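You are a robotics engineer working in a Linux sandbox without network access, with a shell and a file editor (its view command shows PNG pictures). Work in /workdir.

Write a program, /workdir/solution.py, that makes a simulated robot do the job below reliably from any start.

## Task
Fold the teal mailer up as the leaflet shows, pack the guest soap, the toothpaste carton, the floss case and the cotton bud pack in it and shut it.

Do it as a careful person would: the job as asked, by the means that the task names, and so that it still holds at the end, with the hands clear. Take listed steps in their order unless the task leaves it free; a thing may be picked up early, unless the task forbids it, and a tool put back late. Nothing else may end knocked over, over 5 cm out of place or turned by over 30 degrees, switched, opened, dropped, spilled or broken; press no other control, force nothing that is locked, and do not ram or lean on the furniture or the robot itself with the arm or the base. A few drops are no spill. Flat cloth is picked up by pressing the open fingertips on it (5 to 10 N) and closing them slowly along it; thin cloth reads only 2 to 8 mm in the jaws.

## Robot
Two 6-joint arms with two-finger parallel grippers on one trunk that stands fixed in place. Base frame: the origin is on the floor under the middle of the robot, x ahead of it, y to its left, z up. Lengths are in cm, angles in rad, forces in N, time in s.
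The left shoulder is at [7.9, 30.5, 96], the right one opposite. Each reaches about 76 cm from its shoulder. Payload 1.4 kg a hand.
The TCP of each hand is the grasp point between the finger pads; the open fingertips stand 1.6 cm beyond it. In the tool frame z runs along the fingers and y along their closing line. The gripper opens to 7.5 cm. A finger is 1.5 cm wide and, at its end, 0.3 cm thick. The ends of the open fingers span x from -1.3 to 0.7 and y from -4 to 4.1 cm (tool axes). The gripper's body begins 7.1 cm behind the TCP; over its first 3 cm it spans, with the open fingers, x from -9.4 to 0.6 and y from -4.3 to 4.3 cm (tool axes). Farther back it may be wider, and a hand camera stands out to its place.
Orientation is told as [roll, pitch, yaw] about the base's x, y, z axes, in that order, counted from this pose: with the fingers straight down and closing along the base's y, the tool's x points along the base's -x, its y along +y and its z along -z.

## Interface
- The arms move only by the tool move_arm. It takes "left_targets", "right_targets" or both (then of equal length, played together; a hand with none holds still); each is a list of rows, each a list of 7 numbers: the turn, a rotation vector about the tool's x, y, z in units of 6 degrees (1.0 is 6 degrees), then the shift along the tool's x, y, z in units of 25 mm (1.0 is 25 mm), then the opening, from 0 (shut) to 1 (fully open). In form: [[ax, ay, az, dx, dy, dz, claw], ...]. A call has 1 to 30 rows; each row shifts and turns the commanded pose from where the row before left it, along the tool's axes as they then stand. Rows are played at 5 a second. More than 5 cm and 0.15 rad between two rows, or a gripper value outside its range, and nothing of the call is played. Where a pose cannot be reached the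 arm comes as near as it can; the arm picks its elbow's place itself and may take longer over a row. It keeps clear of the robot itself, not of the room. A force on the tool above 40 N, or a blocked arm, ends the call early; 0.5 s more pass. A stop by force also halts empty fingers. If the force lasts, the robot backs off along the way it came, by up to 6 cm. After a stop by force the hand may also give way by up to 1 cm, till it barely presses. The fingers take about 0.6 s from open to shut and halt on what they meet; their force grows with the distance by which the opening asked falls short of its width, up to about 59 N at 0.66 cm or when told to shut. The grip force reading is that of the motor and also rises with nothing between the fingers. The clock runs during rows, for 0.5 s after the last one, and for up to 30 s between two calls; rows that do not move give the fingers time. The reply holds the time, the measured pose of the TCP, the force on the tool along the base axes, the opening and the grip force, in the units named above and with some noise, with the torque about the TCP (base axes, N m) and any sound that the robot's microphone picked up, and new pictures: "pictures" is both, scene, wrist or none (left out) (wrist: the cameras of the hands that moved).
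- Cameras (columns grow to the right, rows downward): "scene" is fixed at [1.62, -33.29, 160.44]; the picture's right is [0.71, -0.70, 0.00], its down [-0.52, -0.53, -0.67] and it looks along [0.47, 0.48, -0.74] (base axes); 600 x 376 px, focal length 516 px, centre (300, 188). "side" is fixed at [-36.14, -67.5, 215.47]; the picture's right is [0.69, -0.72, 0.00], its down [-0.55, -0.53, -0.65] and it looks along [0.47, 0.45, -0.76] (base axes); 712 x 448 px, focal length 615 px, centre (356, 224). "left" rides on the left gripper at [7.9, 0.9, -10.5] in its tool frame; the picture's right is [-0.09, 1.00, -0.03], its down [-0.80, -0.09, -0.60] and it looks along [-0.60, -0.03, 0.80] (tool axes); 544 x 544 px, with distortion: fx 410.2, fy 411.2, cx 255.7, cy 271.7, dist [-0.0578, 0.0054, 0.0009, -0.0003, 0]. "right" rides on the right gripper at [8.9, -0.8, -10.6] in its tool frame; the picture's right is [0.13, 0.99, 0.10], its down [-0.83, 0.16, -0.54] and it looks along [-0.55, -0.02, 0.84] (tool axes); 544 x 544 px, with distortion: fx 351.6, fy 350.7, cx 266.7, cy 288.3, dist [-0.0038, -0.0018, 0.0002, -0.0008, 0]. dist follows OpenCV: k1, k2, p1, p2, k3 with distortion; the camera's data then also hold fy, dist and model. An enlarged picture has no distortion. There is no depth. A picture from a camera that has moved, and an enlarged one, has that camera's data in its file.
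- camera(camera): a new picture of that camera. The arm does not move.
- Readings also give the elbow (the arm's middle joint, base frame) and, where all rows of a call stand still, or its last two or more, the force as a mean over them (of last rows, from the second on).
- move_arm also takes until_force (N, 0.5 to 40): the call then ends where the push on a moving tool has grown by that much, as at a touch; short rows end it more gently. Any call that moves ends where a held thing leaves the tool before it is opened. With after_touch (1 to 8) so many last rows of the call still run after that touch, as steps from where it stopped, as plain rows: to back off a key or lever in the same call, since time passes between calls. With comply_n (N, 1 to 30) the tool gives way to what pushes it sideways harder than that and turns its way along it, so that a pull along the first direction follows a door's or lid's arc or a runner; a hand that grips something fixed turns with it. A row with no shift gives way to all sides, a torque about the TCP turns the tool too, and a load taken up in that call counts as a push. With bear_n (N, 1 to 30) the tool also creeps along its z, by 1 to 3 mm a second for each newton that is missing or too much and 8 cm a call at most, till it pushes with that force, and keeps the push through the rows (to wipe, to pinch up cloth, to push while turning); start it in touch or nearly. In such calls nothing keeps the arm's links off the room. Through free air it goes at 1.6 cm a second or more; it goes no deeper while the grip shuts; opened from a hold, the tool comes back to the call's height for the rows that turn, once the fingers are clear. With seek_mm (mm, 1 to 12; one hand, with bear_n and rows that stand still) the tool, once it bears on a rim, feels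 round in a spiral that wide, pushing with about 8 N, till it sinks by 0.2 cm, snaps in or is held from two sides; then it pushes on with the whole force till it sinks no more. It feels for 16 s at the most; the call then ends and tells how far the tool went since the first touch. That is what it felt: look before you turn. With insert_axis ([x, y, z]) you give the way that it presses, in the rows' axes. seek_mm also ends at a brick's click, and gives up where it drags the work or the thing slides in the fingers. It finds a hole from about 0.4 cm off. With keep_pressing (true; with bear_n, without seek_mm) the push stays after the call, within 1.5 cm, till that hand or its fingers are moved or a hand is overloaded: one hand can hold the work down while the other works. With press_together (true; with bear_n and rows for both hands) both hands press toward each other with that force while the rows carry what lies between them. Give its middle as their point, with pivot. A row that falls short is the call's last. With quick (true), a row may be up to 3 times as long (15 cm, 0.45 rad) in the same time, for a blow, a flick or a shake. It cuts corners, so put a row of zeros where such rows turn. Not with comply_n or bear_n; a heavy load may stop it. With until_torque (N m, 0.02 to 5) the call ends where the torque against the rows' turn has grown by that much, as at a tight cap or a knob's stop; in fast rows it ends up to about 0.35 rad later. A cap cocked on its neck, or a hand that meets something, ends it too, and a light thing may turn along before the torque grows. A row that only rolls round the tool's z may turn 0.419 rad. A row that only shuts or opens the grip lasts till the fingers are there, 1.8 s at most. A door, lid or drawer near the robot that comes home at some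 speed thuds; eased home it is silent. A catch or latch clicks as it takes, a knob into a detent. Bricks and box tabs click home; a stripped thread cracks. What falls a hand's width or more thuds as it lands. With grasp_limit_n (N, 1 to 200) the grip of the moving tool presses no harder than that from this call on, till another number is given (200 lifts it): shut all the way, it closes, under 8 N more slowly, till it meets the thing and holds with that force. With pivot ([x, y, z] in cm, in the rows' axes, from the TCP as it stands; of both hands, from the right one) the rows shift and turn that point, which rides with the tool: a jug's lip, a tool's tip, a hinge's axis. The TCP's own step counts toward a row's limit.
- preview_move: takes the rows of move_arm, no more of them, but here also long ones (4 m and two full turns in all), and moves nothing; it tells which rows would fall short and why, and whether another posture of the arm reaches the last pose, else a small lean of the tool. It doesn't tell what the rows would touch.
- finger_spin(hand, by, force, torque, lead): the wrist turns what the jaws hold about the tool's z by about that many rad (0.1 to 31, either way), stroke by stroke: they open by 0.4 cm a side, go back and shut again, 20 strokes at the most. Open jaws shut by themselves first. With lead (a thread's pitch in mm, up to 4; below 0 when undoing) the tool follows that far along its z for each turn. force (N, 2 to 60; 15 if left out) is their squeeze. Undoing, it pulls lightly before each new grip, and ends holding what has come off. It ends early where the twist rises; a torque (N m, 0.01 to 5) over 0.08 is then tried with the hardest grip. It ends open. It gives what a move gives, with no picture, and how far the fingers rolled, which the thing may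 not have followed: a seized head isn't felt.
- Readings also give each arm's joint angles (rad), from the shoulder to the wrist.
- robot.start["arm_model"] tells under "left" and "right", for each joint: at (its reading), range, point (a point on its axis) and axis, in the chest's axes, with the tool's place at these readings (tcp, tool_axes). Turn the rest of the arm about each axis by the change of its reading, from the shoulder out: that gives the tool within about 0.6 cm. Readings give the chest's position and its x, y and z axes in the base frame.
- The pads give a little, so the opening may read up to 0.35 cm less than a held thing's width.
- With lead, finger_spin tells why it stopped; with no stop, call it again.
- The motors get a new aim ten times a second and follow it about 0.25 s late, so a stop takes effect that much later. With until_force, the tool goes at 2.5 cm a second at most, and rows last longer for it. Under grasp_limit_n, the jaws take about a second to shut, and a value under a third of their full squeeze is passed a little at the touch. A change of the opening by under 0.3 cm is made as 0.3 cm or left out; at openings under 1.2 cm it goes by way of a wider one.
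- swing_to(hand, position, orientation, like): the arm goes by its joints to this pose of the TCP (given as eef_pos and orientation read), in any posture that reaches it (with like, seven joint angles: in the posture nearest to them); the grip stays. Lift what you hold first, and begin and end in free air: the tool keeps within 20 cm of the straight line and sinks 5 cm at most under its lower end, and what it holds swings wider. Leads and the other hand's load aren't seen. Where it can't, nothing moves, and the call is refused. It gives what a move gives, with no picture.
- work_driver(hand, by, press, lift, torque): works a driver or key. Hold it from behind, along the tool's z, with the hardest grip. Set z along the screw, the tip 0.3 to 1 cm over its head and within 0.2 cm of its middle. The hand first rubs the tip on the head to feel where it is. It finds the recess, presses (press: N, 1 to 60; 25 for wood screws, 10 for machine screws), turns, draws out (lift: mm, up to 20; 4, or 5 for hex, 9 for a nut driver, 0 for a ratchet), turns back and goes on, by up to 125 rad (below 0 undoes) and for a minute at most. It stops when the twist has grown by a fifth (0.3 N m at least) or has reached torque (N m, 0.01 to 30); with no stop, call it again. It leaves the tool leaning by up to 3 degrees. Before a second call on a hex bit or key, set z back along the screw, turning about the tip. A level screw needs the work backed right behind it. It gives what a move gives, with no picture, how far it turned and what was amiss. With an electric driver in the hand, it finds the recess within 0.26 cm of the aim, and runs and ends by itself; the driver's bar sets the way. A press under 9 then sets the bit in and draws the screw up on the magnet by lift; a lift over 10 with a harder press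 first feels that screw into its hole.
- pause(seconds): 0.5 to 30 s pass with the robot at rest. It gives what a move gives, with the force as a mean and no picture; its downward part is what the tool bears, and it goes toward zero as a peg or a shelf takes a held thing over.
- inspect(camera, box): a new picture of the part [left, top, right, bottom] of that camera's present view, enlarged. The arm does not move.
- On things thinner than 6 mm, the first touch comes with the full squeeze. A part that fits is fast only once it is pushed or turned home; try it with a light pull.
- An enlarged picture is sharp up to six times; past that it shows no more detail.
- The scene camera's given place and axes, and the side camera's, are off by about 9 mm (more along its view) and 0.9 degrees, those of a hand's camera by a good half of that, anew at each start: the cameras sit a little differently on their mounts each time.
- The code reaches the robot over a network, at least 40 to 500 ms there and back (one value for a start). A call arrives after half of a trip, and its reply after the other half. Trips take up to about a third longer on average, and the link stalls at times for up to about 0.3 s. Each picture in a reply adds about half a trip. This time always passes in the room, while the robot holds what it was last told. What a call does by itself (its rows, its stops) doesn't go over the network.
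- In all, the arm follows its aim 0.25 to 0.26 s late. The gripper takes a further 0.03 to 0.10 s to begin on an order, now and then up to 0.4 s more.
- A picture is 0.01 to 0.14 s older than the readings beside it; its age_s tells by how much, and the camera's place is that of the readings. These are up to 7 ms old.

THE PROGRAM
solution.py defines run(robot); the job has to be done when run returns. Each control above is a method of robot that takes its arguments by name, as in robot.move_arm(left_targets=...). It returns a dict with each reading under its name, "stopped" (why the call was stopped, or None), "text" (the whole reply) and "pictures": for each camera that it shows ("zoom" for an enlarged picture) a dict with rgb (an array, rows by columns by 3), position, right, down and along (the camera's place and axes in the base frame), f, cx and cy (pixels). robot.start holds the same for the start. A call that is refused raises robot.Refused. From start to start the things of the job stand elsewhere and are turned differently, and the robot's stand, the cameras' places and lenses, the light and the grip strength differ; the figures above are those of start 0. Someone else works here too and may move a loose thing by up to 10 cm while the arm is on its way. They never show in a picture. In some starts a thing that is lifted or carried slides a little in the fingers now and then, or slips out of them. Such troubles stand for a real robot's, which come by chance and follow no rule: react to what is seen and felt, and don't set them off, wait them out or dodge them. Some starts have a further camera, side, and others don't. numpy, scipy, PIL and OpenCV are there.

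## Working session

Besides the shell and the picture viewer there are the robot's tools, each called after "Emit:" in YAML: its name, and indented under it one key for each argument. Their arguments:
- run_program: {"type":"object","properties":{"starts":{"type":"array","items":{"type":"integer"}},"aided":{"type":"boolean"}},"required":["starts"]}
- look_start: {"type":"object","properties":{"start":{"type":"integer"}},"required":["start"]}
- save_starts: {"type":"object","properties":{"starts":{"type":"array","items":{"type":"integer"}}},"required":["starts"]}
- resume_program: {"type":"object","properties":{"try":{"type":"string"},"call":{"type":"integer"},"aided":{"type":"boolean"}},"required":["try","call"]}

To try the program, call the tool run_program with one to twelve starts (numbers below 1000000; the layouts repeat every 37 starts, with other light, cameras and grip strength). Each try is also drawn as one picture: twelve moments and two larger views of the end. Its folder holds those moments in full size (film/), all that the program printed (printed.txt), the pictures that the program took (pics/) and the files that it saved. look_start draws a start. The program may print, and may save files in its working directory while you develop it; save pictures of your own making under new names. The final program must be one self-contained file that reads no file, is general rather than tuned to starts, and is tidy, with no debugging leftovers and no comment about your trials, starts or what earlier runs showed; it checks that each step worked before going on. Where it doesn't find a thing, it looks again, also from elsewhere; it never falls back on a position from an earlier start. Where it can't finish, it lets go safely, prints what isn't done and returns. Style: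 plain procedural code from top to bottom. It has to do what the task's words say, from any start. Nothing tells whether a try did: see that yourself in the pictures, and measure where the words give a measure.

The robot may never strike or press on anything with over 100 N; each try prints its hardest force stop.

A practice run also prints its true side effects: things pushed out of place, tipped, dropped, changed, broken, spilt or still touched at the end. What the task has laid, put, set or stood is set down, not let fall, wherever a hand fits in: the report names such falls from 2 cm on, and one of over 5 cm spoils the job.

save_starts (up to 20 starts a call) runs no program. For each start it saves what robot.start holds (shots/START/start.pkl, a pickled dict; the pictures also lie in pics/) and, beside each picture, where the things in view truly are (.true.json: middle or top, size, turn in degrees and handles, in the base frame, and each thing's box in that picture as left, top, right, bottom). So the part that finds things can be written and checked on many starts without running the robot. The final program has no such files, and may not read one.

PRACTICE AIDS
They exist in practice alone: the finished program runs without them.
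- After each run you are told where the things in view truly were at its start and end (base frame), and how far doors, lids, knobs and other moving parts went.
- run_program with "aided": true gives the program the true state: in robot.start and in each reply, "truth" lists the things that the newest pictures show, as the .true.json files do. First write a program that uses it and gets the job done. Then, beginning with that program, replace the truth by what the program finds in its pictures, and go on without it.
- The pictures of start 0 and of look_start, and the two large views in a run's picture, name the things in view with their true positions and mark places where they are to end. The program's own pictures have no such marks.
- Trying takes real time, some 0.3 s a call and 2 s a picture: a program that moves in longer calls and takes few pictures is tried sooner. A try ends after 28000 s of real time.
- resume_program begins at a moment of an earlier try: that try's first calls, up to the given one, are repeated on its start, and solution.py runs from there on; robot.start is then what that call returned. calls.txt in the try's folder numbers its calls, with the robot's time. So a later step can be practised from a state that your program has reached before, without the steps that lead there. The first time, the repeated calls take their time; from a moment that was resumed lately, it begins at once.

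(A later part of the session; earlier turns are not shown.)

```bash
cd /workdir && cat src/83_pack.py src/72_handle.py
```

```text
# ---------------------------------------------------------------- packing

SLOTS = {"guest soap": (-4.2, 2.8), "toothpaste carton": (-2.8, -2.3), "floss case": (5.3, -2.0), "cotton bud pack": (3.8, 3.2)}
CLEAR_FLOOR = np.array([(-8.6, -4.9), (8.6, 6.4)])  # what the lid's wings and flap leave free


def overhang(name, T):
    """How far a thing at a pose reaches out of the clear floor, along the mailer's x and y."""
    corners = apply(inv(S.box), corners_of(name, T))[:, :2]
    return np.minimum(corners.min(0) - CLEAR_FLOOR[0], 0) + np.maximum(corners.max(0) - CLEAR_FLOOR[1], 0)


def is_packed(name):
    return not overhang(name, S.things[name]).any()


def is_inside(name):
    return (np.abs(apply(inv(S.box), S.things[name][:3, 3])[:2]) < (10, 6)).all()


def free_slot(name):
    """Where in the mailer a thing is to lie: in its slot, else on free floor, else on the other things."""
    half = np.array(THINGS[name][:2]) / 2
    others = [apply(inv(S.box), corners_of(n, T))[:, :2] for n, T in S.things.items() if n != name and is_inside(n)]

    def overlap(place):
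        return sum(np.maximum(0, np.minimum(c.max(0), place + half) - np.maximum(c.min(0), place - half)).prod() for c in others)

    places = [np.array((x, y)) for x in np.linspace(half[0] - 7.9, 7.9 - half[0], 15) for y in np.linspace(half[1] - 4.2, 5 - half[1], 9)]
    best = min([np.array(SLOTS[name])] + places, key=lambda place: overlap(place) + 0.6 * np.linalg.norm(place - SLOTS[name]))
    return (*best, HALF) if overlap(best) < 6 else (*max(places, key=overlap), HALF + 2)


def slot_pose(hand, name):
    """The pose in which a hand sets a thing down: heading away from that hand's side,
    and tilted on its lower edge so that the fingers stay off the wall beside it."""
    place, half = free_slot(name), THINGS[name][1] / 2
    tilt = np.interp(place[1] + half, (2, 5), (0, 17)) + np.interp(place[1] - half, (-3.6, -2), (-6, 0))
    edge = np.array([0, -np.sign(tilt) * half, 0])
    return S.box @ pose(turn((1, 0, 0), tilt), edge + place) @ upright(*-edge, 90 - 90 * S.arm[hand].side)


def put_in(hand, name):
    slot = slot_pose(hand, name)
    beside = upright(*at(-20 * S.arm[hand].side, 0, 3.5), yaw_of(slot))
    above = upright(*at((inv(S.box) @ slot)[0, 3], 0, 8.5), yaw_of(slot))
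    carry_to(beside)
    bring(shifted(beside, 5 * UP), above, slot @ pose(p=(0, 0, 6)), slot @ pose(p=(0, 0, 2.8)), pace=2.0)
    settle(hand, slot @ pose(p=(0, 0, 2.8)) @ S.held.grip)
    bring(shifted(slot, -0.1 * UP), pace=0.5)
    release(0.9)
    look(by=[hand])
    sight_thing(hand, name)


def pack(name):
    hand, grip = nearest_hands(name)[0], grip_on(name, 20)
    unpin()
    park(other(hand))
    look(by=[hand])
    if is_inside(name):
        shift = S.box[:3, :2] @ -overhang(name, S.things[name])
        hold_rim(other(hand))
        if not drag(hand, name, shift + unit(shift)):
            raise Failed(f"the {name} lies in the way of the lid")
    elif abs(S.things[name][1, 3] - S.box[1, 3]) < 19 or not face_grip(hand, name, grip):
        set_aside(name)
    elif pick(hand, name, grip):
        put_in(hand, name)


# ---------------------------------------------------------------- handling the things

GENTLE = 8  # N of grip on a light carton


def thing_gap(balls, name):
    """How far the nearest of some balls is from a thing."""
    size = np.array(THINGS[name])
    beside = np.abs(apply(inv(S.things[name]), balls[:, :3]) - size * UP / 2) - size / 2
    return (np.linalg.norm(np.maximum(beside, 0), axis=1) - balls[:, 3]).min()


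def opening_for(hand, name, T):
    """The widest useful opening with which a hand can come to a pose over a thing, or None."""
    if not fits(hand, T @ pose(p=(0, 0, -6))) or not fits(hand, shifted(T, 2 * UP)) or not fits(hand, T):
        return None
    q = posture(hand, T)[0]
    for slack in (2.6, 1.8, 1.1):
        opening = (THINGS[name][1] + slack) / 7.5
        balls = arm_balls(hand, q, opening)
        if (not S.latched or gaps(hand, q, opening)[0] > 0.1) and all(thing_gap(balls, n) > 0.1 * slack for n in S.things if n != name):
            return opening
    return None


def grip_on(name, lean, tilt=0, share=0.0):
    """A tool pose in a thing's frame that takes it across its breadth, by a share of its length behind its middle."""
    length, breadth, _ = THINGS[name]
    place = (-share * length, 0, 0.45 + 0.6 * breadth * abs(math.sin(math.radians(tilt))))
    return placed(turn((1, 0, 0), tilt) @ tool(place, 0, lean, 0)[:3, :3], place)


def face_grip(hand, name, grip):
    """Turn a thing's frame to that of its like sides from which a hand can take it with a grip; tell whether there is one."""
    T, bearing = S.things[name], from_shoulder(hand, S.things[name][:3, 3])[1]
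    for angle in sorted(range(0, 360, symmetry(name)), key=lambda a: abs(wrap(yaw_of(T) + a - bearing))):
        if opening_for(hand, name, T @ upright(0, 0, 0, angle) @ grip):
            S.things[name] = T @ upright(0, 0, 0, angle)
            return True
    return False


def symmetry(name):
    return 90 if THINGS[name][0] == THINGS[name][1] else 180


def sight_thing(hand, name):
    """Look at a thing from close by; tell whether it still lies where it was."""
    before, view = S.things[name], take_view(hand)
    hide_behind_walls(view, before[:3, 3])
    T = spot_thing([view], name, search_area() * np.interp(distances_from(before[:3, 3]), (3, 13, 15), (1, 0.6, 0)))
    if T is None:
        withdraw(hand, 6)
        find_things([name])
        return False
    turned = math.remainder(yaw_of(T) - yaw_of(before), symmetry(name))
    S.things[name] = upright(*T[:3, 3], yaw_of(before) + turned)
    return np.linalg.norm(T[:3, 3] - before[:3, 3]) < 1.0 and abs(turned) < 12


def find_again(name):
    hand = nearest_hands(name)[0]
    park(other(hand))
    set_grip(hand, 1.0, grasp_limit_n=200)
    stand_over(hand, S.things[name][:3, 3], 32)
    sight_thing(hand, name)


def pick(hand, name, grip):
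    """Take a thing with a grip; tell whether the hand has it."""
    opening = opening_for(hand, name, S.things[name] @ grip)
    park(other(hand))
    reach(hand, S.things[name] @ grip @ pose(p=(0, 0, -5.5)), opening, 0)
    if not sight_thing(hand, name) or not fits(hand, S.things[name] @ grip):
        return False
    T = S.things[name] @ grip
    go(hand, T @ pose(p=(0, 0, -4)), T, pace=1.0, rest=1)
    settle(hand, T, 0.3, 1)
    set_grip(hand, 0.0, grasp_limit_n=GENTLE)
    if min(abs(width(hand) + 0.1 - size) for size in THINGS[name][1:]) > 0.5:
        let_go(hand, opening, 7)
        sight_thing(hand, name)
        return False
    seat = inv(where(hand)) @ S.things[name]
    grip = inv(pose(inv(grip)[:3, :3], seat[:3, 3] * (1, 0, 1) + inv(grip)[:3, 3] * (0, 1, 0)))
    S.held = SimpleNamespace(hand=hand, name=name, grip=grip, width=width(hand))
    return True


def still_held():
    return width(S.held.hand) > S.held.width - 0.7


def bring(*poses, pace=1.5):
    """Move the held thing through some poses, and check that it is still in the fingers."""
    go(S.held.hand, *[T @ S.held.grip for T in poses], pace=pace, rest=1)
    if not still_held():
        raise Failed(f"the {S.held.name} has slipped from the fingers")


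def within_reach(hand, T):
    """A tool pose, moved toward the middle of the hand's range as far as is needed."""
    radius, bearing = from_shoulder(hand, T[:3, 3])
    return next((P for P in (shifted(T, d * heading(bearing)) for d in np.linspace(0, 30 - radius, 20)) if posture(hand, P)[1] > 0.04), T)


def carry_to(goal):
    """Lift the held thing a little and carry it level to a pose."""
    hand, grip = S.held.hand, S.held.grip
    way = [true_pose(S.arm[hand], q) @ inv(grip) for q in np.linspace(S.arm[hand].aim_joints, posture(hand, goal @ grip)[0], 7)]
    way = [within_reach(hand, upright(*T[:2, 3], goal[2, 3], yaw_of(T)) @ grip) @ inv(grip) for T in way]
    bring(way[0], pace=1.0)
    bring(*way[1:], pace=2.5)


def note_release():
    T = where(S.held.hand) @ inv(S.held.grip)
    S.things[S.held.name], S.held = upright(*T[:2, 3], S.table, yaw_of(T)), None


def release(slack):
    hand, opening = S.held.hand, (S.held.width + 0.1 + slack) / 7.5
    note_release()
    set_grip(hand, opening)
    withdraw(hand, 7)


def lay_down(goal, height=3.5):
    carry_to(shifted(goal, height * UP))
    bring(shifted(goal, -0.1 * UP), pace=0.8)
    release(2.0)


def put_back():
    """Lay a thing that is still in the fingers where it was taken from."""
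    try:
        if S.held:
            set_grip(S.held.hand, 0.0)
            if still_held():
                lay_down(S.things[S.held.name], 9 if S.latched else 3.5)
    finally:
        if S.held:
            note_release()


def drag(hand, name, shift, hooked=False):
    """Slide a thing with the shut fingertips, pressed on it or hooked behind it; tell whether the hand could get there."""
    size, T, way = np.array(THINGS[name]), S.things[name], unit(shift)
    edge = (size / 2 / (np.abs(way @ T[:3, :3]) + 1e-6)).min()
    height, force = (0.6, way) if hooked else (size[2], 2 * way - 3.5 * UP)
    for behind in (edge + 2.4, edge + 1.4) if hooked else (edge - 0.8, 0, -0.6):
        place = T[:3, 3] - behind * way + height * UP
        radius, bearing = from_shoulder(hand, place)
        for facing in (0, 90, -90):
            path = [tool(p, bearing + facing, np.interp(radius, (40, 68), (0, 50)), bearing) for p in (place, place + shift)]
            if all(fits(hand, P, 0.0, (0 if S.latched else -9, 3, -9, -99, 1.2)) for P in path + [shifted(path[0], 2.5 * UP)]):
                reach(hand, shifted(path[0], 2.5 * UP), 0.0, 3)
                go(hand, bearing_on(hand, path[0], force * UP), bearing_on(hand, path[1], force), pace=0.6, rest=1)
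                go(hand, shifted(path[1], 2.5 * UP - hooked * way), pace=1)
                withdraw(hand, 5)
                unpin()
                S.things[name] = shifted(T, shift)
                find_again(name)
                return True
    return False


def draw_nearer(hand, name):
    """Slide a thing that cannot be gripped toward a hand's side of the table."""
    T = S.things[name]
    goal = unit((44, 33 * S.arm[hand].side, S.table) - T[:3, 3])
    square, lengthwise = (max((heading(yaw_of(T) + a) for a in angles), key=goal.dot) for angles in ((0, 90, 180, 270), (-30, 0, 30, 150, 180, 210)))
    park(other(hand))
    if not drag(hand, name, 8 * square, hooked=True) and not drag(hand, name, 7 * lengthwise):
        raise Failed(f"the {name} is out of reach")


def nearest_hands(name):
    return sorted(HANDS, key=lambda hand: from_shoulder(hand, S.things[name][:3, 3])[0])


def free_spot(hand, name, grip):
    """A pose beside the working area at which a hand can lay a thing down."""
    side = S.arm[hand].side
    taken = footprints(panel_hulls(S.box) + [corners_of(n, T, 1.5) for n, T in S.things.items() if n != name])
    room, spots = depth_within(S.top & ~taken), []
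    for x in range(32, 58, 2):
        for y in range(41, 58, 2):
            T = upright(x, y * side, S.table, 0)
            clear = on_map(room, np.vstack([corners_of(name, T), T[:3, 3]])).min()
            spots.append((min(clear, 3.5) - 0.04 * y - 0.02 * abs(x - 43), T))
    for _, T in sorted(spots, key=lambda s: -s[0])[:25]:
        if on_map(room, corners_of(name, T)).min() > 1 and fits(hand, T @ grip) and fits(hand, shifted(T, 4 * UP) @ grip):
            return T
    return None


def set_aside(name):
    """Lay a thing down beside the working area, where it is easy to take again; a way that failed twice is tried last."""
    ways = [(name, hand, lean, tilt, share) for tilt in (0, 9, -9) for hand in nearest_hands(name) for share in (0, 0.22) for lean in (20, 0, 35, 47, -20)]
    for way in sorted(ways, key=lambda way: S.tried.count(way) // 2):
        hand, grip = way[1], grip_on(name, *way[2:])
        goal = free_spot(hand, name, grip) if face_grip(hand, name, grip) else None
        if goal is not None:
            S.tried.append(way)
            if pick(hand, name, grip):
                lay_down(goal)
                sight_thing(hand, name)
            return
    draw_nearer(nearest_hands(name)[0], name)


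def is_aside(name):
    return np.abs(corners_of(name, S.things[name])[:, 1]).min() > 37.5


# ---------------------------------------------------------------- pushing the flat blank into place

WORK_X = 41.0  # how far ahead of the robot the mailer's floor is worked on
BLANK_MIDDLE = 5j  # its centre of friction; places on the table are complex numbers here
FRICTION_RADIUS = 15.0


def blank_pushes():
    """Pushes square to the blank's edge: their place and way, and the shift and turn that they give, in thirds."""
    place, out = BLANK[:, 0] + 1j * BLANK[:, 1], BLANK_OUT[:, 0] + 1j * BLANK_OUT[:, 1]
    beside = (place[None] - place[:, None]) / out[:, None]
    straight = np.all([(np.abs(beside - side) < 0.35).any(1) for side in (1.2j, -1.2j)], 0) & (np.abs(beside - 1.6).min(1) > 1.2)
    k, length = (grid.ravel() for grid in np.meshgrid(np.flatnonzero(straight)[::3], (1.5, 3, 5, 8, 12, 17, 23)))
    lever = (np.conj(place[k] - BLANK_MIDDLE) * -out[k]).imag + 1e-6
    pivot = BLANK_MIDDLE - 1j * out[k] * FRICTION_RADIUS ** 2 / lever
    turns = np.exp(1j * np.outer(np.sign(lever) * length / np.abs(place[k] - pivot), np.linspace(0, 1, 4)))
    return SimpleNamespace(place=place[k], way=-out[k], turns=turns, shifts=pivot[:, None] * (1 - turns))


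PUSHES = blank_pushes()


def misplacement(origin, turned):
    """How far a blank is from lying across the robot, either way round; 0 if near enough."""
    way = np.sign(turned.real)
    miss = origin - WORK_X + 7j * way
    return np.hypot(np.maximum(np.abs(miss.real) - 0.7, 0), np.maximum(np.abs(miss.imag) - 1.5, 0)) + 20 * np.maximum(np.abs(np.angle(way * turned)) - 0.04, 0)


def blank_place():
    return np.array([S.box[0, 3] + 1j * S.box[1, 3]]), np.array([S.box[0, 0] + 1j * S.box[1, 0]])


def plan_pushes():
    """The pushes with which good series of pushes begin, the best first."""
    def at_places(image, z):
        return on_map(image, np.stack([z.real, z.imag], -1))

    things = footprints([corners_of(name, T) for name, T in S.things.items()])
    room, standing = depth_within((S.top | (MAP_X < 56)) & (MAP_X > 13) & ~things), depth_within(S.top & ~things & (MAP_X > 29) & (MAP_X < 67))
    rim = (BLANK[:, 0] + 1j * BLANK[:, 1])[::5]
    origin, turned = blank_place()
    need, first, best = min(1.5, at_places(room, origin + turned * rim).min()), None, {}
    for depth in range(5):
        origins, turns = origin[:, None, None] + turned[:, None, None] * PUSHES.shifts, turned[:, None, None] * PUSHES.turns
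        finger = origins + turns * (PUSHES.place - PUSHES.way)[:, None]
        cost = misplacement(origins[..., -1], turns[..., -1]) + 999 * (at_places(standing, finger).min(-1) < 2)
        i, k = np.unravel_index(np.argsort(cost, None)[:2500], cost.shape)
        good = (at_places(room, origins[i, k, :, None] + turns[i, k, :, None] * rim).min((1, 2)) >= need) & (cost[i, k] < 999)
        i, k = i[good][:150], k[good][:150]
        origin, turned, first = origins[i, k, -1], turns[i, k, -1], k if first is None else first[i]
        for push, total in zip(first, cost[i, k] + 1.5 * depth):
            best[push] = min(best.get(push, np.inf), total)
    now = blank_place()
    return sorted(best, key=lambda k: best[k] + 0.15 * misplacement(now[0] + now[1] * PUSHES.shifts[k, -1], now[1] * PUSHES.turns[k, -1])[0])


def wedging(hand, T, way):
    """How much of the table's drag on sliding fingertips turns into pressing them down."""
    dragged, borne = (apply(bearing_on(hand, T, force), TIP)[2] - apply(T, TIP)[2] for force in (way, UP))
    return dragged / borne


def push_along(hand, path, ways):
    """Slide the shut fingertips on the table through some poses, pushing along some ways."""
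    down = min(2.5, 1.5 / (apply(bearing_on(hand, path[0], UP), TIP)[2] - S.table)) * UP
    reach(hand, shifted(path[0], 2.5 * UP), 0.0, 2)
    go(hand, bearing_on(hand, path[0], -down), pace=0.8, rest=1)
    path = [shifted(T, np.clip(tip_of(hand)[2] - S.table, -1, 2) * share * UP) for T, share in zip(path, (1, 1, 0.9, 0.8, 0.7))]
    go(hand, *[bearing_on(hand, T, 1.5 * way - down) for T, way in zip(path[1:], ways[1:])], pace=0.8, rest=1)
    for _ in range(3):
        short = (apply(path[-1], TIP) - tip_of(hand)) @ ways[-1]
        if short > 0.6:
            with suppress(Failed):
                go(hand, shifted(aimed(hand), min(short, 2) * ways[-1]), pace=0.6, rest=1)
    go(hand, shifted(where(hand), 0.5 * UP - 0.7 * ways[-1]), shifted(where(hand), 4 * UP), pace=1.2)


def push_blank():
    """Give the blank one push at its edge, if possible not where a push was in vain."""
    origin, turned = blank_place()
    plans = plan_pushes()
    fresh = [k for k in plans if all(worked or abs(PUSHES.place[k] - PUSHES.place[j]) > 6 for j, worked in S.pushes[-4:])]
    for k, wedge in [(k, 0.25) for k in fresh[:40]] + [(k, 0.45) for k in fresh + plans]:
        origins, turns = origin + turned * PUSHES.shifts[k], turned * PUSHES.turns[k]
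        ways, places = turns * PUSHES.way[k], origins + turns * (PUSHES.place[k] - 0.25 * PUSHES.way[k])
        ways, places = (np.c_[z.real, z.imag, np.full(5, height)]
                        for z, height in ((np.r_[ways[0], ways], 0), (np.r_[places[0] - 1.3 * ways[0], places], S.table)))
        for hand in sorted(HANDS, key=lambda h: from_shoulder(h, places[2])[0]):
            quarter = 90 * np.sign(wrap(from_shoulder(hand, places[2])[1] - bearing_of(ways[2])))
            path = [tool(place, bearing_of(way) + quarter, np.interp(radius, (42, 68), (0, 47)), bearing)
                    for place, way in zip(places, ways) for radius, bearing in [from_shoulder(hand, place)]]
            if all(fits(hand, T, 0.0) and fits(hand, shifted(T, 4 * UP), 0.0) and wedging(hand, T, way) < wedge for T, way in zip(path, ways)):
                S.pushes.append((k, False))
                push_along(hand, path, ways)
                before, S.box = S.box, upright(origins[-1].real, origins[-1].imag, S.box[2, 3], np.angle(turns[-1], deg=True))
                look(moved=7, by=[hand])
                S.pushes[-1] = k, np.linalg.norm(apply(S.box @ inv(before), places[1]) - places[1]) > 0.4 * np.linalg.norm(places[4] - places[1])
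                park(hand)
                return
    raise Failed("the flat mailer cannot be pushed into place")


def lies_straight():
    return misplacement(*blank_place())[0] < 0.8 + 0.25 * max(0, len(S.pushes) - 4)
```

```bash
cd /workdir && cat src/10_geom.py src/20_arm.py src/30_move.py
```

```text
import math
import re
from contextlib import suppress
from functools import partial
from types import SimpleNamespace

import cv2
import numpy as np
from scipy.ndimage import map_coordinates
from scipy.optimize import least_squares
from scipy.spatial.transform import Rotation

HANDS = ("left", "right")
UP = np.array([0.0, 0.0, 1.0])
S = SimpleNamespace()  # all that the program knows about the robot and the job


class Failed(Exception):
    """A step could not be done."""


# ---------------------------------------------------------------- geometry

def unit(v):
    v = np.asarray(v, float)
    return v / (np.linalg.norm(v) + 1e-12)


def cross(a, b):
    return np.array([a[1] * b[2] - a[2] * b[1], a[2] * b[0] - a[0] * b[2], a[0] * b[1] - a[1] * b[0]])


def rot(v):
    """Rotation matrix of a rotation vector."""
    a = math.sqrt(v[0] * v[0] + v[1] * v[1] + v[2] * v[2])
    if a < 1e-12:
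        return np.eye(3)
    x, y, z, c, s = v[0] / a, v[1] / a, v[2] / a, math.cos(a), math.sin(a)
    t = 1 - c
    return np.array([[c + x * x * t, x * y * t - z * s, x * z * t + y * s],
                     [x * y * t + z * s, c + y * y * t, y * z * t - x * s],
                     [x * z * t - y * s, y * z * t + x * s, c + z * z * t]])


def turn(axis, degrees):
    return rot(unit(axis) * math.radians(degrees))


def rotvec(R):
    v = np.array([R[2, 1] - R[1, 2], R[0, 2] - R[2, 0], R[1, 0] - R[0, 1]]) / 2
    s, c = math.sqrt(v @ v), (R[0, 0] + R[1, 1] + R[2, 2] - 1) / 2
    if c < -0.9:
        return Rotation.from_matrix(R).as_rotvec()
    return v * (math.atan2(s, c) / s) if s > 1e-9 else v


def pose(R=None, p=(0, 0, 0)):
    T = np.eye(4)
    if R is not None:
        T[:3, :3] = R
    T[:3, 3] = p
    return T


def inv(T):
    return pose(T[:3, :3].T, -T[:3, :3].T @ T[:3, 3])


def apply(T, X):
    return np.asarray(X, float) @ T[:3, :3].T + T[:3, 3]


def nudge(x):
    """Pose of a shift x[:3] and a rotation vector x[3:]."""
    return pose(rot(x[3:6]), x[:3])


def offset(T):
    return np.concatenate([T[:3, 3], rotvec(T[:3, :3])])


def shifted(T, d):
    return pose(T[:3, :3], T[:3, 3] + np.asarray(d, float))


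def blend(A, B, t):
    return pose(A[:3, :3] @ rot(t * rotvec(A[:3, :3].T @ B[:3, :3])), A[:3, 3] + t * (B[:3, 3] - A[:3, 3]))


def upright(x, y, z, yaw):
    return pose(turn(UP, yaw), (x, y, z))


def yaw_of(T):
    return math.degrees(math.atan2(T[1, 0], T[0, 0]))


def wrap(degrees):
    return (degrees + 180) % 360 - 180


def heading(degrees):
    return np.array([math.cos(math.radians(degrees)), math.sin(math.radians(degrees)), 0.0])


def bearing_of(v):
    return math.degrees(math.atan2(v[1], v[0]))


def orthonormal(R):
    u, _, vt = np.linalg.svd(R)
    return u @ vt


# ---------------------------------------------------------------- arm model

JOINTS = [0, 1, 3, 4, 5, 6]
TOOL_DOWN = np.diag([-1.0, 1.0, -1.0])
TIP = np.array([-0.08, 0.0, 1.6])  # middle of the shut fingers' end, tool frame
STIFFNESS = np.array([80.0, 80.0, 80.0, 10.0, 10.0, 10.0])  # of the joints, N m a radian
LINK_MASSES = (1.5, 1.0, 0.45, 0.4, 0.7)
# Errors of an arm: its mount (6), its joints' zeros (6), their sag under load (4), its camera's seat (6).
ERROR_MEAN = np.r_[np.zeros(12), np.radians([0.04, 0.04, 0.2, 0.1]), np.zeros(6)]
ERROR_SPREAD = np.r_[1.5, 1.0, 1.0, np.radians([0.5, 0.6, 0.3, 0.7, 0.8, 0.8, 3.5, 2.0, 2.5, 0.04, 0.06, 0.15, 0.2]),
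                     0.4, 0.4, 0.8, np.radians([0.4, 0.4, 0.4])]


def new_arm(start, hand):
    model = start["arm_model"][hand]
    chest = pose(orthonormal(np.array(start["chest axes"]).T), start["chest position"])
    arm = SimpleNamespace(
        at=np.array(model["at"])[JOINTS], limits=np.array(model["range"])[JOINTS],
        points=apply(chest, np.array(model["point"])[JOINTS]),
        axes=np.array([unit(chest[:3, :3] @ a) for a in np.array(model["axis"])[JOINTS]]),
        tool=chest @ pose(orthonormal(np.array(model["tool_axes"]).T), model["tcp"]),
        error=ERROR_MEAN.copy(), aim=read_pose(start, hand), grip=min(1.0, start[hand + "_gripper_width"] / 7.5),
        side=1 if hand == "left" else -1, views=[], tips=None, lens=None, seat=None)
    arm.aim_joints = np.array(start[hand + "_joint angles"])[JOINTS]
    return arm


def read_pose(reply, hand):
    return pose(Rotation.from_euler("xyz", reply[hand + "_orientation"]).as_matrix() @ TOOL_DOWN, reply[hand + "_eef_pos"])


def chain(arm, q):
    """Tool pose, joint axes and joint places at the joint angles q."""
    R, p, axes, points = np.eye(3), np.zeros(3), [], []
    for axis, point, angle in zip(arm.axes, arm.points, q - arm.at):
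        axes.append(R @ axis)
        points.append(R @ point + p)
        R = R @ rot(axis * angle)
        p = points[-1] - R @ point
    return pose(R, p) @ arm.tool, np.array(axes), np.array(points)


def gravity_load(arm, q):
    T, axes, points = chain(arm, q)
    centres = [(points[1] + points[2]) / 2, (points[2] + points[3]) / 2, points[4], points[5], apply(T, (-4.4, 0, -9))]
    load = np.zeros(4)
    for j in range(1, 5):
        lever = sum(m * (c - points[j]) for m, c in zip(LINK_MASSES[j - 1:], centres[j - 1:]))
        load[j - 1] = 0.0981 * (axes[j][1] * lever[0] - axes[j][0] * lever[1])
    return load


def mount(arm, error):
    return pose(p=arm.points[0]) @ nudge(error[:6]) @ pose(p=-arm.points[0])


def joint_slip(error, load):
    return error[6:12] + np.r_[0, error[12:16] * load, 0]


def true_pose(arm, q, error=None, load=None):
    """Where the tool really is when the motors read q."""
    error = arm.error if error is None else error
    load = gravity_load(arm, q) if load is None else load
    return mount(arm, error) @ chain(arm, q + joint_slip(error, load))[0]


def solve_chain(arm, target, q, rounds=40):
    """Joint angles for a tool pose of the ideal arm, and what is left of the distance."""
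    weight, miss = np.array([1, 1, 1, 20, 20, 20.0]), 1e9
    for _ in range(rounds):
        T, axes, points = chain(arm, q)
        e = np.concatenate([target[:3, 3] - T[:3, 3], rotvec(target[:3, :3] @ T[:3, :3].T)]) * weight
        before, miss = miss, math.sqrt(e @ e)
        if miss < 2e-3 or abs(before - miss) < 1e-4:
            break
        J = np.vstack([np.cross(axes, T[:3, 3] - points).T, axes.T]) * weight[:, None]
        step = np.linalg.solve(J.T @ J + 0.3 * np.eye(6), J.T @ e)
        q = np.clip(q + step * min(1, 0.4 / (np.abs(step).max() + 1e-9)), arm.limits[:, 0] - 0.15, arm.limits[:, 1] + 0.15)
    return q, miss


def solve(arm, target, q):
    """Motor angles that bring the tool truly to the target, and their room to the joints' ends (below 0: out of reach)."""
    real, miss = solve_chain(arm, inv(mount(arm, arm.error)) @ target, q + arm.error[6:12])
    q = real - joint_slip(arm.error, gravity_load(arm, real))
    room = min((q - arm.limits[:, 0]).min(), (arm.limits[:, 1] - q).min(), q[2] - 0.42)
    return q, room if miss < 0.02 else min(room, 0) - miss


def bearing_on(hand, target, force, point=TIP):
    """The pose to aim at so that a point of the tool, held up at the target, pushes with a force."""
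    arm = S.arm[hand]
    q = solve(arm, target, arm.aim_joints)[0]
    T, axes, points = chain(arm, q)
    return true_pose(arm, q + np.cross(axes, apply(T, point) - points) @ np.asarray(force, float) / 100 / STIFFNESS)


def motor_angles(hand):
    """The joints' readings, sharpened by the steadier reading of the tool's pose."""
    return solve_chain(S.arm[hand], read_pose(S.reply, hand), np.array(S.reply[hand + "_joint angles"])[JOINTS])[0]


def where(hand):
    return true_pose(S.arm[hand], motor_angles(hand))


def aimed(hand):
    return true_pose(S.arm[hand], S.arm[hand].aim_joints)


def width(hand):
    return S.reply[hand + "_gripper_width"]


# ---------------------------------------------------------------- motion

def call(name, **arguments):
    reply = getattr(S.robot, name)(**arguments)
    if "left_eef_pos" in reply:
        S.reply, S.balls = reply, {}
    S.clicks += str(reply.get("heard")).count("click")
    return reply


def aim_at(hand, q):
    """Note where a hand is now aimed, and give the step to there in the units of a row."""
    arm = S.arm[hand]
    step = offset(inv(arm.aim) @ chain(arm, q)[0])
    arm.aim, arm.aim_joints = chain(arm, q)[0], q
    return [*map(float, step[3:] / math.radians(6)), *map(float, step[:3] / 2.5)]


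def play(tracks, **options):
    """Play lists of (motor angles, opening), one for each moving hand."""
    while any(tracks.values()):
        count, rows = min(30, max(len(track) for track in tracks.values())), {}
        whole = {hand: [(arm.aim_joints, arm.grip)] + tracks.get(hand, []) for hand, arm in S.arm.items()}
        for hand in tracks:
            part = (whole[hand] + whole[hand][-1:] * count)[1:count + 1]
            rows[hand + "_targets"] = [aim_at(hand, q) + [float(grip)] for q, grip in part]
            S.arm[hand].grip = part[-1][1]
        reply = call("move_arm", pictures="none", **rows, **options)
        trouble = reply["stopped"] or next((str(reply[key]) for key in reply if "reach" in key), None)
        if not trouble:
            tracks = {hand: track[count:] for hand, track in tracks.items()}
            continue
        row = re.search(r"row (\d+)", trouble)
        done, S.adrift = int(row[1]) if row else count, set(HANDS)
        for hand, track in whole.items():
            aim_at(hand, motor_angles(hand) if reply["stopped"] else track[:done][-1][0])
        if S.held or "left the tool" not in trouble:
            raise Failed("a move was cut short: " + trouble)
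        # A panel that slides out from between the fingers stops the call, too; the move goes on.
        rest = {hand: track[done + 1:] or track[-1:] for hand, track in whole.items()}
        tracks = {hand: [(q, track[0][1]) for q in joint_track(S.arm[hand], S.arm[hand].aim_joints, track[0][0], 1.0)] + track[1:]
                  for hand, track in rest.items()}


def steps_between(A, B, pace):
    d = offset(inv(A) @ B)
    return max(1, math.ceil(max(np.linalg.norm(d[:3]) / pace, np.linalg.norm(d[3:]) / min(0.11, 0.09 * pace)) - 1e-6))


def follow(paths, pace=2.5, grips=None, rest=0, **options):
    """Move the hands through lists of true tool poses at pace cm a row. grips holds an opening, or one for each pose."""
    grips = grips or {}
    tracks = {hand: [] for hand in paths}
    last = {hand: (aimed(hand), S.arm[hand].aim_joints) for hand in paths}
    for k in range(max(len(path) for path in paths.values())):
        goals = {hand: path[min(k, len(path) - 1)] for hand, path in paths.items()}
        count = max(steps_between(last[hand][0], goal, pace) for hand, goal in goals.items())
        for hand, goal in goals.items():
            begin, q = last[hand]
            openings = np.atleast_1d(grips.get(hand, S.arm[hand].grip))
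            for i in range(count):
                q, room = solve(S.arm[hand], blend(begin, goal, (i + 1) / count), q)
                if room < 0:
                    raise Failed(f"the {hand} hand cannot reach {np.round(goal[:3, 3], 1)}")
                tracks[hand].append((q, np.interp(k - 1 + (i + 1) / count, range(len(openings)), openings)))
            last[hand] = goal, q
    play({hand: track + track[-1:] * rest for hand, track in tracks.items()}, **options)


def go(hand, *path, grip=None, **options):
    follow({hand: path}, grips=None if grip is None else {hand: grip}, **options)


def settle(hand, target, close=0.2, rounds=2):
    """Shift a hand's aim until its fingertips are where a pose has them."""
    for _ in range(rounds):
        miss = apply(target, TIP) - apply(where(hand), TIP)
        if np.linalg.norm(miss) > close:
            go(hand, shifted(aimed(hand), miss * min(0.9, 1.2 / np.linalg.norm(miss))), pace=0.6, rest=1)


def lead(hand, target, opening):
    """Bring the fingertips slowly to a pose under a load that is not known."""
    go(hand, aimed(hand), shifted(target, apply(aimed(hand), TIP) - apply(where(hand), TIP)), grip=(S.arm[hand].grip, opening), pace=0.5, rest=1)
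    settle(hand, target)


def set_grip(hand, opening, **options):
    play({hand: [(S.arm[hand].aim_joints, opening)] * 2}, **options)


def joint_track(arm, begin, end, pace=3.0):
    """Motor angles on the straight way through joint space, in steps that a row can take."""
    count = 1
    while True:
        track = [begin + (end - begin) * i / count for i in range(count + 1)]
        poses = [chain(arm, q)[0] for q in track]
        need = max(steps_between(a, b, pace) for a, b in zip(poses, poses[1:]))
        if need == 1:
            return track[1:]
        count = count * need if count == 1 else count + max(1, count // 6)


def swing(goals, grips=None, rest=0):
    """Move the hands through joint space to motor angles."""
    play({hand: [(q, (grips or {}).get(hand, S.arm[hand].grip))
                 for q in joint_track(S.arm[hand], S.arm[hand].aim_joints, goal) + [goal] * rest]
          for hand, goal in goals.items()})


def renew_aim(hand):
    """Tell the robot a hand's aim outright: rows are steps, and a move that was cut short leaves their sum in doubt."""
    arm = S.arm[hand]
    call("swing_to", hand=hand, position=arm.aim[:3, 3].tolist(), like=np.insert(arm.aim_joints, 2, 0).tolist(),
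         orientation=Rotation.from_matrix(arm.aim[:3, :3] @ TOOL_DOWN).as_euler("xyz").tolist())
    S.adrift.discard(hand)


def posture(hand, target):
    """Motor angles for a true tool pose, found from a plain posture, and their room."""
    arm = S.arm[hand]
    bearing = math.atan2(target[1, 3] - arm.points[0][1], target[0, 3] - arm.points[0][0])
    roll = math.radians(wrap(math.degrees(math.atan2(-target[0, 1], target[1, 1]) - bearing)))
    return solve(arm, target, np.array([-arm.side * bearing, 0.6, 1.5, 0.8, 1.57, arm.side * roll]))


def placed(R, place, point=TIP):
    return pose(R, np.asarray(place, float) - R @ point)


def tool(tip, facing, lean=0.0, toward=0.0, point=TIP):
    """Tool pose with a point of it at tip. Upright, its camera would look toward the heading facing;
    the fingers then lean by some degrees so that they point toward another heading."""
    return placed(turn(cross(heading(toward), UP), lean) @ turn(UP, facing) @ TOOL_DOWN, tip, point)


def from_shoulder(hand, place):
    """Level distance and bearing of a place from a hand's shoulder."""
    way = place - S.arm[hand].points[0]
    return math.hypot(way[0], way[1]), bearing_of(way)
```

```bash
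cd /workdir && cat src/64_track.py src/88_job.py src/84_lid.py
```

```text
# ---------------------------------------------------------------- seeing how the mailer stands and is folded

def descendants(name):
    return [name] + [d for child, panel in PANELS.items() if panel.parent == name for d in descendants(child)]


def panel_edges():
    """Points on all cut edges and creases, and a raster of the flat blank that tells each place's panel."""
    rows, raster = [], np.full((480, 430), 255, np.uint8)
    for k, (name, panel) in enumerate(PANELS.items()):
        cv2.fillPoly(raster, [np.round((panel.outline + (24, 13)) * 10).astype(np.int32)[:, ::-1]], k)
        for p, n in zip(*border(panel.outline)):
            if not is_tab(p) and not any(o.parent == name and within(o.outline, p + 0.4 * n) for o in PANELS.values()):
                rows.append((p, n, k, panel.parent is not None and n @ panel.way < -0.99))
    points, out, panel, crease = map(np.array, zip(*rows))
    moves = {name: np.isin(panel, [list(PANELS).index(d) for d in descendants(name)]) for name in PANELS}
    return SimpleNamespace(points=points, out=out, panel=panel, crease=crease, moves=moves, raster=raster)


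EDGES = panel_edges()


def edges_in(view, box, angles, chosen=EDGES.moves["floor"]):
    """Those of some edge points that a view should show: their places, pixels, outward normals and weights."""
    poses, eye = np.array(list(panel_poses(box, angles).values())), view.camera[:3, 3]
    bent = np.abs([angles[name] for name in PANELS])[EDGES.panel] > 35
    index = np.flatnonzero(chosen & (bent | ~EDGES.crease))
    T = poses[EDGES.panel[index]]
    X = np.einsum("nij,nj->ni", T[:, :3, :3], EDGES.points[index]) + T[:, :3, 3]
    out = np.einsum("nij,nj->ni", T[:, :3, :3], EDGES.out[index])
    facing = np.sum((eye - X) * T[:, :3, 2], 1) / np.linalg.norm(eye - X, axis=1)
    X = X + HALF * np.sign(facing)[:, None] * (T[:, :3, 2] - EDGES.crease[index, None] * out)
    near, far = ((Y - poses[:, None, :3, 3]) @ poses[:, :3, :3] for Y in (X - 0.1 * out, eye))
    share = near[..., 2:] / (near[..., 2:] - far[..., 2:] + 1e-9)
    cell = np.clip((near + share * (far - near))[..., :2] * 10 + (240, 130), 0, (479, 429)).astype(int)
    covered = ((share[..., 0] > 0) & (share[..., 0] < 1) & (EDGES.raster[cell[..., 0], cell[..., 1]] == np.arange(len(poses))[:, None])).any(0)
    uv, normals = edge_normals(view.lens, view.camera, X, np.cross(T[:, :3, 2], out), out)
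    k = ~covered & (np.abs(facing) > 0.08) & ((X - eye) @ view.camera[:3, 2] > 4) & (sample(view.blocked, uv, 1.0) == 0)
    weight = np.minimum(1, np.abs(facing) / 0.3) * np.where(EDGES.crease[index], 0.5, 1)
    return SimpleNamespace(index=index[k], places=X[k], uv=uv[k], normals=normals[k], weight=weight[k])


def edge_evidence(view, edges, reach):
    """For each edge point, how far outward the best end of a teal face lies within some pixels, and how clear it is."""
    t = np.arange(-reach - 2.5, reach + 2.6)
    uv = edges.uv[:, None] + t[None, :, None] * edges.normals[:, None]
    teal, light, free = sample(view.teal, uv), sample(view.light, uv), sample(view.blocked, uv, 1.0) == 0
    steps = (np.maximum(0, teal[:, :-3] - teal[:, 3:]) / 0.3 + np.abs(light[:, :-3] - light[:, 3:]) / 0.2) * teal[:, :-3] * free[:, 3:]
    t, k = t[:-3] + 1.5, np.arange(len(uv))
    i = 1 + np.argmax((steps * (1 - 0.45 * (t / reach) ** 2))[:, 1:-1], 1)
    a, b, c = steps[k, i - 1], steps[k, i], steps[k, i + 1]
    return t[i] + np.clip(0.5 * (a - c) / np.minimum(a - 2 * b + c, -1e-6), -1, 1), np.tanh(b * b), teal[:, 0] + ~free[:, 0]


def agreement(views, box, angles, chosen, reach):
    """How well some edges agree with the views, and how many of their points these show."""
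    score = count = 0.0
    for view in views:
        edges = edges_in(view, box, angles, chosen)
        shift, clear, teal = edge_evidence(view, edges, reach)
        score += edges.weight @ (clear * (1 - 0.5 * (shift / reach) ** 2) - 0.3 - 0.7 * (teal < 0.3))
        count += edges.weight.sum()
    return score, count


def panel_hulls(box):
    return [apply(T, np.pad(PANELS[name].outline, ((0, 0), (0, 1)))) for name, T in panel_poses(box, S.angles).items()]


def search_place(views, distance, degrees):
    """The pose within some distance and turn at which the mailer's silhouette fits the teal in the views best."""
    steps = np.arange(-distance, distance + 0.1, 1.0)
    shifts, best = np.array([(a, b, 0) for a in steps for b in steps]), (-np.inf, None)
    votes = [cv2.GaussianBlur((2 * view.teal - 1) * (1 - view.blocked), (0, 0), 4) for view in views]
    for yaw in np.linspace(-degrees, degrees, 1 + 2 * math.ceil(degrees / 4)):
        box, scores = S.box @ pose(turn(UP, yaw)), -0.2 * np.linalg.norm(shifts, axis=1)
        hulls = panel_hulls(box)
        for view, vote in zip(views, votes):
            edges = edges_in(SimpleNamespace(lens=view.lens, camera=view.camera, blocked=0 * vote), box, S.angles)
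            k = np.flatnonzero(~hidden(cover(view.lens, view.camera, hulls, 0), edges.uv + 10 * edges.normals))[::2]
            uv = project(view.lens, view.camera, edges.places[k] + shifts[:, None])
            scores = scores + (sample(vote, uv - 8 * edges.normals[k]) - sample(vote, uv + 8 * edges.normals[k])).sum(1)
        best = max(best, (scores.max(), shifted(box, shifts[scores.argmax()])), key=lambda b: b[0])
    return best[1]


def search_angle(views, box, angles, name, spread, before):
    """The angle of a hinge that the views agree with best, given how far it may be from the expected one or from the one before."""
    def doubt(a):
        return min(4 * abs((a - S.angles[name]) / spread) ** 1.5, 6 + 4 * abs((a - before) / spread) ** 1.5)

    chosen = EDGES.moves[name] & ~EDGES.moves["lid"] if name == "back" else EDGES.moves[name]
    step = 3 if name == "lid" or "outer" in name else 5
    trials = [a for a in S.angles[name] + step * np.arange(-60, 61) if -50 < a < 175 and doubt(a) < 16]
    return max(trials, key=lambda a: agreement(views, box, angles | {name: a}, chosen, 6)[0] - doubt(a))


def refine(views, box, angles, spreads, reaches):
    """Fit the mailer's pose, its hinges and small corrections of the cameras to the edges in the views."""
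    names = list(PANELS)[1:]
    prior = np.concatenate([[2.0, 2.0, 6.0], [spreads[name] for name in names]] + [view.doubt for view in views]) ** -2.0
    total = np.zeros(len(prior))
    for reach in reaches:
        information, pull, poses = np.diag(prior), -prior * total, panel_poses(box, angles)
        for v, view in enumerate(views):
            edges = edges_in(view, box, angles)
            shift, clear, _ = edge_evidence(view, edges, reach)
            X, J = edges.places, np.zeros((len(shift), len(prior)))
            slope = np.array([np.sum((project(view.lens, view.camera, X + d) - edges.uv) * edges.normals, 1) for d in 0.01 * np.eye(3)]).T / 0.01
            J[:, :2], J[:, 2] = slope[:, :2], np.radians(np.cross(X - box[:3, 3], slope)[:, 2])
            for j, name in enumerate(names):
                centre, axis = apply(poses[name], PANELS[name].crease), poses[name][:3, :3] @ cross(PANELS[name].way, UP)
                J[:, 3 + j] = np.radians(np.cross(X - centre, slope) @ axis) * EDGES.moves[name][edges.index]
            J[:, 19 + 6 * v:25 + 6 * v] = -np.c_[slope, np.cross(X - view.camera[:3, 3], slope)]
            weight = 0.1 * edges.weight * clear / (1 + (2.5 * shift / reach) ** 2)
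            information, pull = information + J.T @ (J * weight[:, None]), pull + J.T @ (weight * shift)
        step = np.linalg.solve(information, pull)
        total += step
        box = upright(box[0, 3] + step[0], box[1, 3] + step[1], box[2, 3], yaw_of(box) + step[2])
        angles = angles | {name: angles[name] + d for name, d in zip(names, step[3:])}
        for view, d in zip(views, step[19:].reshape(-1, 6)):
            view.camera = pose(rot(d[3:]) @ view.camera[:3, :3], view.camera[:3, 3] + d[:3])
    return box, angles


def fit_mailer(views, box, folded):
    """The pose and the angles found from a guess of the pose, and how well they agree with the views."""
    views = [SimpleNamespace(**vars(view)) for view in views]
    spreads = {name: 40.0 if name in folded else 8.0 if name in S.loose else 0.7 for name in PANELS}
    angles = dict(S.angles)
    for reaches in ((12, 9, 6), (6, 4, 3, 3)):
        for name in PANELS:
            if spreads[name] > 1:
                angles[name] = search_angle(views, box, angles, name, spreads[name], folded.get(name, S.angles[name]))
        box, angles = refine(views, box, angles, spreads, reaches)
    score, count = agreement(views, box, angles, EDGES.moves["floor"], 3)
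    return score / (count + 20), box, angles


def interpret(views, folded, moved):
    fits = [fit_mailer(views, search_place(views, moved, 3 * moved) if moved else S.box, folded)]
    if fits[0][0] < 0.3:
        fits.append(fit_mailer(views, search_place(views, 12, 40), folded))
    return max(fits, key=lambda fit: fit[0])


def sight(name, wanted):
    """How much a camera would see of the mailer, above all of some panels."""
    lens, camera = camera_of(name)
    edges = edges_in(SimpleNamespace(lens=lens, camera=camera, blocked=robot_mask(name, lens, camera).astype(np.float32)), S.box, S.angles)
    return 0.1 * edges.weight.sum() + sum(min(30, edges.weight @ EDGES.moves[panel][edges.index]) for panel in wanted)


def mailer_view(name, margin=0.0):
    """A view of the mailer, with how far its camera may be from where it is reckoned to be."""
    corners = np.vstack(panel_hulls(S.box))
    centre = (corners.min(0) + corners.max(0)) / 2
    view = take_view(name, centre, np.linalg.norm(corners - centre, axis=1).max() + 2 + margin)
    view.doubt = np.repeat([0.12, 0.005] if name in HANDS else [0.3, 0.002], 3)
    return view


def is_pinning(hand):
    return S.pin is not None and S.pin.hand == hand


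def stand_over(hand, target, distance):
    """Bring a free hand to where its camera sees a place; tell whether there was such a pose."""
    for share in (1, 0.72):
        for facing, lean in ((0, None), (0, 20), (30, 15), (-30, 15), (0, 40), (70, 0), (-70, 0)):
            T = vantage(hand, target, share * distance, facing * S.arm[hand].side, lean)
            if fits(hand, T, 1.0, ROOMY):
                travel(hand, posture(hand, T)[0], rest=2)
                return True
    return False


def look(expected=None, moved=0, by=()):
    """See how the mailer stands and is folded. expected holds the angles that the hinges last worked on should have,
    moved tells how far it may have slid, and the hands named in by go to where they see it well."""
    folded = {name: S.angles[name] for name in expected or {}}
    S.angles |= expected or {}
    S.loose |= set(folded)
    wanted = list(folded) or ["floor"]
    centre = np.mean([hull.mean(0) for name, hull in zip(PANELS, panel_hulls(S.box)) if name in ("floor", "back", *wanted[:2])], 0)
    by = [hand for hand in by if stand_over(hand, centre, 40)]
    sights = {name: sight(name, wanted) + 25 * (name in by) for name in usable_cameras() if not is_pinning(name)}
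    order = sorted(sights, key=sights.get, reverse=True)
    views = [mailer_view(name, moved) for name in order[:3] if sights[name] >= 0.4 * sights[order[0]]]
    fit = interpret(views, folded, moved)
    for hand in HANDS:
        if fit[0] < 0.25 and hand not in by and not is_pinning(hand) and not S.held and stand_over(hand, centre, 45):
            views.append(mailer_view(hand))
            fit = interpret(views, folded, moved)
    if fit[0] < 0.15:
        raise Failed("the mailer is not seen as it should be")
    S.box, S.angles = fit[1:]


# ---------------------------------------------------------------- the job

def stand_back():
    """Put down what is held, let go and take the hands clear."""
    free = [hand for hand in HANDS if not is_pinning(hand)]
    steps = [partial(let_go, hand, max(0.4, S.arm[hand].grip)) for hand in free] + [partial(park, hand) for hand in (*free, *HANDS, *HANDS)]
    for step in [put_back] + steps:
        with suppress(Failed, S.robot.Refused):
            step()


def insist(what, done, step, *arguments, tries=4):
    """Do a step until it is seen to have worked."""
    trouble = "it does not come right"
    for _ in range(tries):
        if done():
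            return
        try:
            step(*arguments)
        except (Failed, S.robot.Refused) as failure:
            trouble, held = failure, S.held
            stand_back()
            look({name: S.angles[name] for name in S.loose}, moved=4)
            if held:
                find_again(held.name)
    if not done():
        raise Failed(f"could not {what}: {trouble}")


def folded_past(name, angle):
    return lambda: S.angles[name] > angle


def look_around():
    find_blank()
    survey(6)
    find_things(list(THINGS))


def lay_out():
    for name in sorted(THINGS, key=lambda name: from_shoulder(nearest_hands(name)[0], S.things[name][:3, 3])[0]):
        insist(f"set the {name} aside", partial(is_aside, name), set_aside, name, tries=9)
    look(moved=2)
    insist("lay the flat mailer straight", lies_straight, push_blank, tries=16)


def fold_up():
    insist("raise the front's edge", folded_past("front", 5.5), raise_front_edge)
    insist("crease the flap", folded_past("flap", 55), crease_flap)
    insist("raise the lid", folded_past("back", 40), swing_lid_up, tries=6)
    insist("fold the back wall", folded_past("back", 81), fold_back)
    insist("fold the front wall", folded_past("front", 81), fold_front)
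    insist("turn the mailer", faces_robot, turn_box, tries=5)
    for hand in ("right", "left"):
        for wall in ("back", "front"):
            insist(f"fold the {hand} {wall} ear", folded_past(f"{hand} {wall} ear", 88), fold_ear, hand, wall)
    for hand in ("left", "right"):
        insist(f"lift the {hand} side", lambda: side_edge(hand)[1] > 2.5, lift_side, hand)
        insist(f"lock the {hand} side", lambda: hand in S.latched, roll_side, hand)


def pack_things():
    for name in SLOTS:
        insist(f"pack the {name}", partial(is_packed, name), pack, name, tries=12)


def shut():
    for hand in ("right", "left"):
        insist(f"fold the {hand} wing", folded_past(hand + " wing", 89), fold_wing, hand)
    insist("crease the lid", folded_past("lid", 35), crease_lid, "right")
    insist("tuck the flap in", folded_past("lid", 68), tuck_flap, "right")  # with its flap out, the lid springs far open
    insist("shut the lid", lambda: "lid" in S.latched, press_lid, "right")


def run(robot):
    begin(robot)
    try:
        look_around()
        lay_out()
        survey(3)
        fold_up()
        pack_things()
        shut()
        print("The mailer is folded, packed and shut.")
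    except (Failed, robot.Refused) as trouble:
        print(f"Not finished: {trouble}. The steps after that are not done either.")
    stand_back()
# ---------------------------------------------------------------- the lid

def hold_front(hand):
    """Take the front wall, slide the mailer to the working pose and hold it down there."""
    side = S.arm[hand].side
    grip = inv(S.box) @ placed(stance(side, 0, 20, 0), at(-3 * side, -5.9, 2.6))
    reach(hand, S.box @ grip, 0.35, 6)
    set_grip(hand, 0.0, grasp_limit_n=30)
    S.box = work_pose()
    go(hand, shifted(S.box @ grip, 0.3 * UP), S.box @ grip, pace=0.7, rest=1)
    go(hand, bearing_on(hand, S.box @ grip, -12 * UP), pace=0.7, rest=1)
    S.pin = SimpleNamespace(hand=hand, pose=S.box @ grip, force=0)
    look(moved=2)


def fold_wing(hand):
    unpin()
    park(hand)
    hold_front(other(hand))
    name, side = hand + " wing", -S.arm[hand].side
    angle, lid = S.angles[name], S.angles["lid"]

    def hinge(a):
        return hinge_of(name, 17.8, lid=lid + np.interp(a, (0, 12, 60, 90, 150), (0, 12, 12, 4, -11)))

    def axes(a):
        return stance(side, *[np.interp(a, (40, 165), pair) for pair in ((135, 60), (60, 60), (180, 133))])

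    def aim(a, share):
        return pushing(hand, hinge(a), axes(a), a, 4.3, share, -0.6)

    reach(hand, placed(axes(angle), spot(hinge_of(name, 17.8), angle, 4.3, -2.2)), 0.0, 3)
    go(hand, aim(angle - 5, 0), *[aim(a, 1.1) for a in span(angle, 178)], pace=0.7, rest=4)
    if angle > 60:
        call("pause", seconds=10)
    go(hand, *[aim(a, 0) for a in span(178, 62)], pace=1.2)
    withdraw(hand, 5)
    look({name: 94})


def crease_lid(hand):
    hold_rim(other(hand))
    side, hinge, angle = -S.arm[hand].side, hinge_of("lid"), S.angles["lid"]

    def axes(a):
        return stance(side, *[np.interp(a, (-20, 60), pair) for pair in ((160, 165), (55, 35), (165, 140))])

    reach(hand, placed(axes(angle), spot(hinge, angle, 9.5, -2.2)), 0.0, 4)
    go(hand, *[pushing(hand, hinge, axes(a), a, 9.5, 1.1) for a in span(angle, 80)], pace=1.2, rest=1)
    call("pause", seconds=10)
    go(hand, *[pushing(hand, hinge, axes(a), a, 9.5, 0) for a in span(80, 25)], pace=1.5)
    withdraw(hand, 5)
    look({"lid": 47})


def straddle(hand, on_lid, in_front):
    """Pose and opening of a hand with its fingertips at two places."""
    y = unit(on_lid - in_front) * S.arm[hand].side
    x = turn(y, -30) @ (-S.arm[hand].side * S.box[:3, 0])
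    return placed(np.c_[x, y, cross(x, y)], (on_lid + in_front) / 2), min(1.0, np.linalg.norm(on_lid - in_front) / 7.5)


def lid_and_flap(lid, flap, inside=-0.2):
    return spot(hinge_of("lid"), lid, 7.9, inside - 0.1), spot(hinge_of("flap", lid=lid), flap, 3.5, inside)


def tuck_flap(hand):
    """Curl the flap under with a pinch, lead it in behind the front wall and follow the lid down with one fingertip."""
    hold_rim(other(hand))
    lid, flap = S.angles["lid"], S.angles["flap"]
    reach(hand, *straddle(hand, *lid_and_flap(lid, flap, -1.0)), 3)
    for angles in ((lid, flap), (lid + 2, 92), (max(lid + 3, 52), 114), (63, 114), (70, 109)):
        lead(hand, *straddle(hand, *lid_and_flap(*angles)))
    for lid, height in ((71, 7.2), (87, 5.2)):
        lead(hand, *straddle(hand, lid_and_flap(lid, 90)[0], at(0, -7.3, height)))
    withdraw(hand, 5)
    look({"lid": 85, "flap": 92}, by=[hand])


def press_lid(hand):
    hold_rim(other(hand))
    side, hinge, angle = -S.arm[hand].side, hinge_of("lid"), S.angles["lid"]
    R = stance(side, 170, 25, 130)
    reach(hand, placed(R, spot(hinge, angle, 10.2, -2)), 0.0, 3)
    go(hand, *[pushing(hand, hinge, R, a, 10.2, 1.5) for a in span(angle, 90)], pushing(hand, hinge, R, 90, 10.2, 6), pace=0.7, rest=1)
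    call("pause", seconds=20)
    go(hand, *[pushing(hand, hinge, R, a, 10.2, 0) for a in (92, 75)], pace=0.7)
    withdraw(hand, 5)
    unpin()
    S.angles["lid"] = 90
    park(other(hand))
    look({"lid": 90, "flap": 90}, by=[hand])
    if S.angles["lid"] > 87:
        S.latched.add("lid")
```

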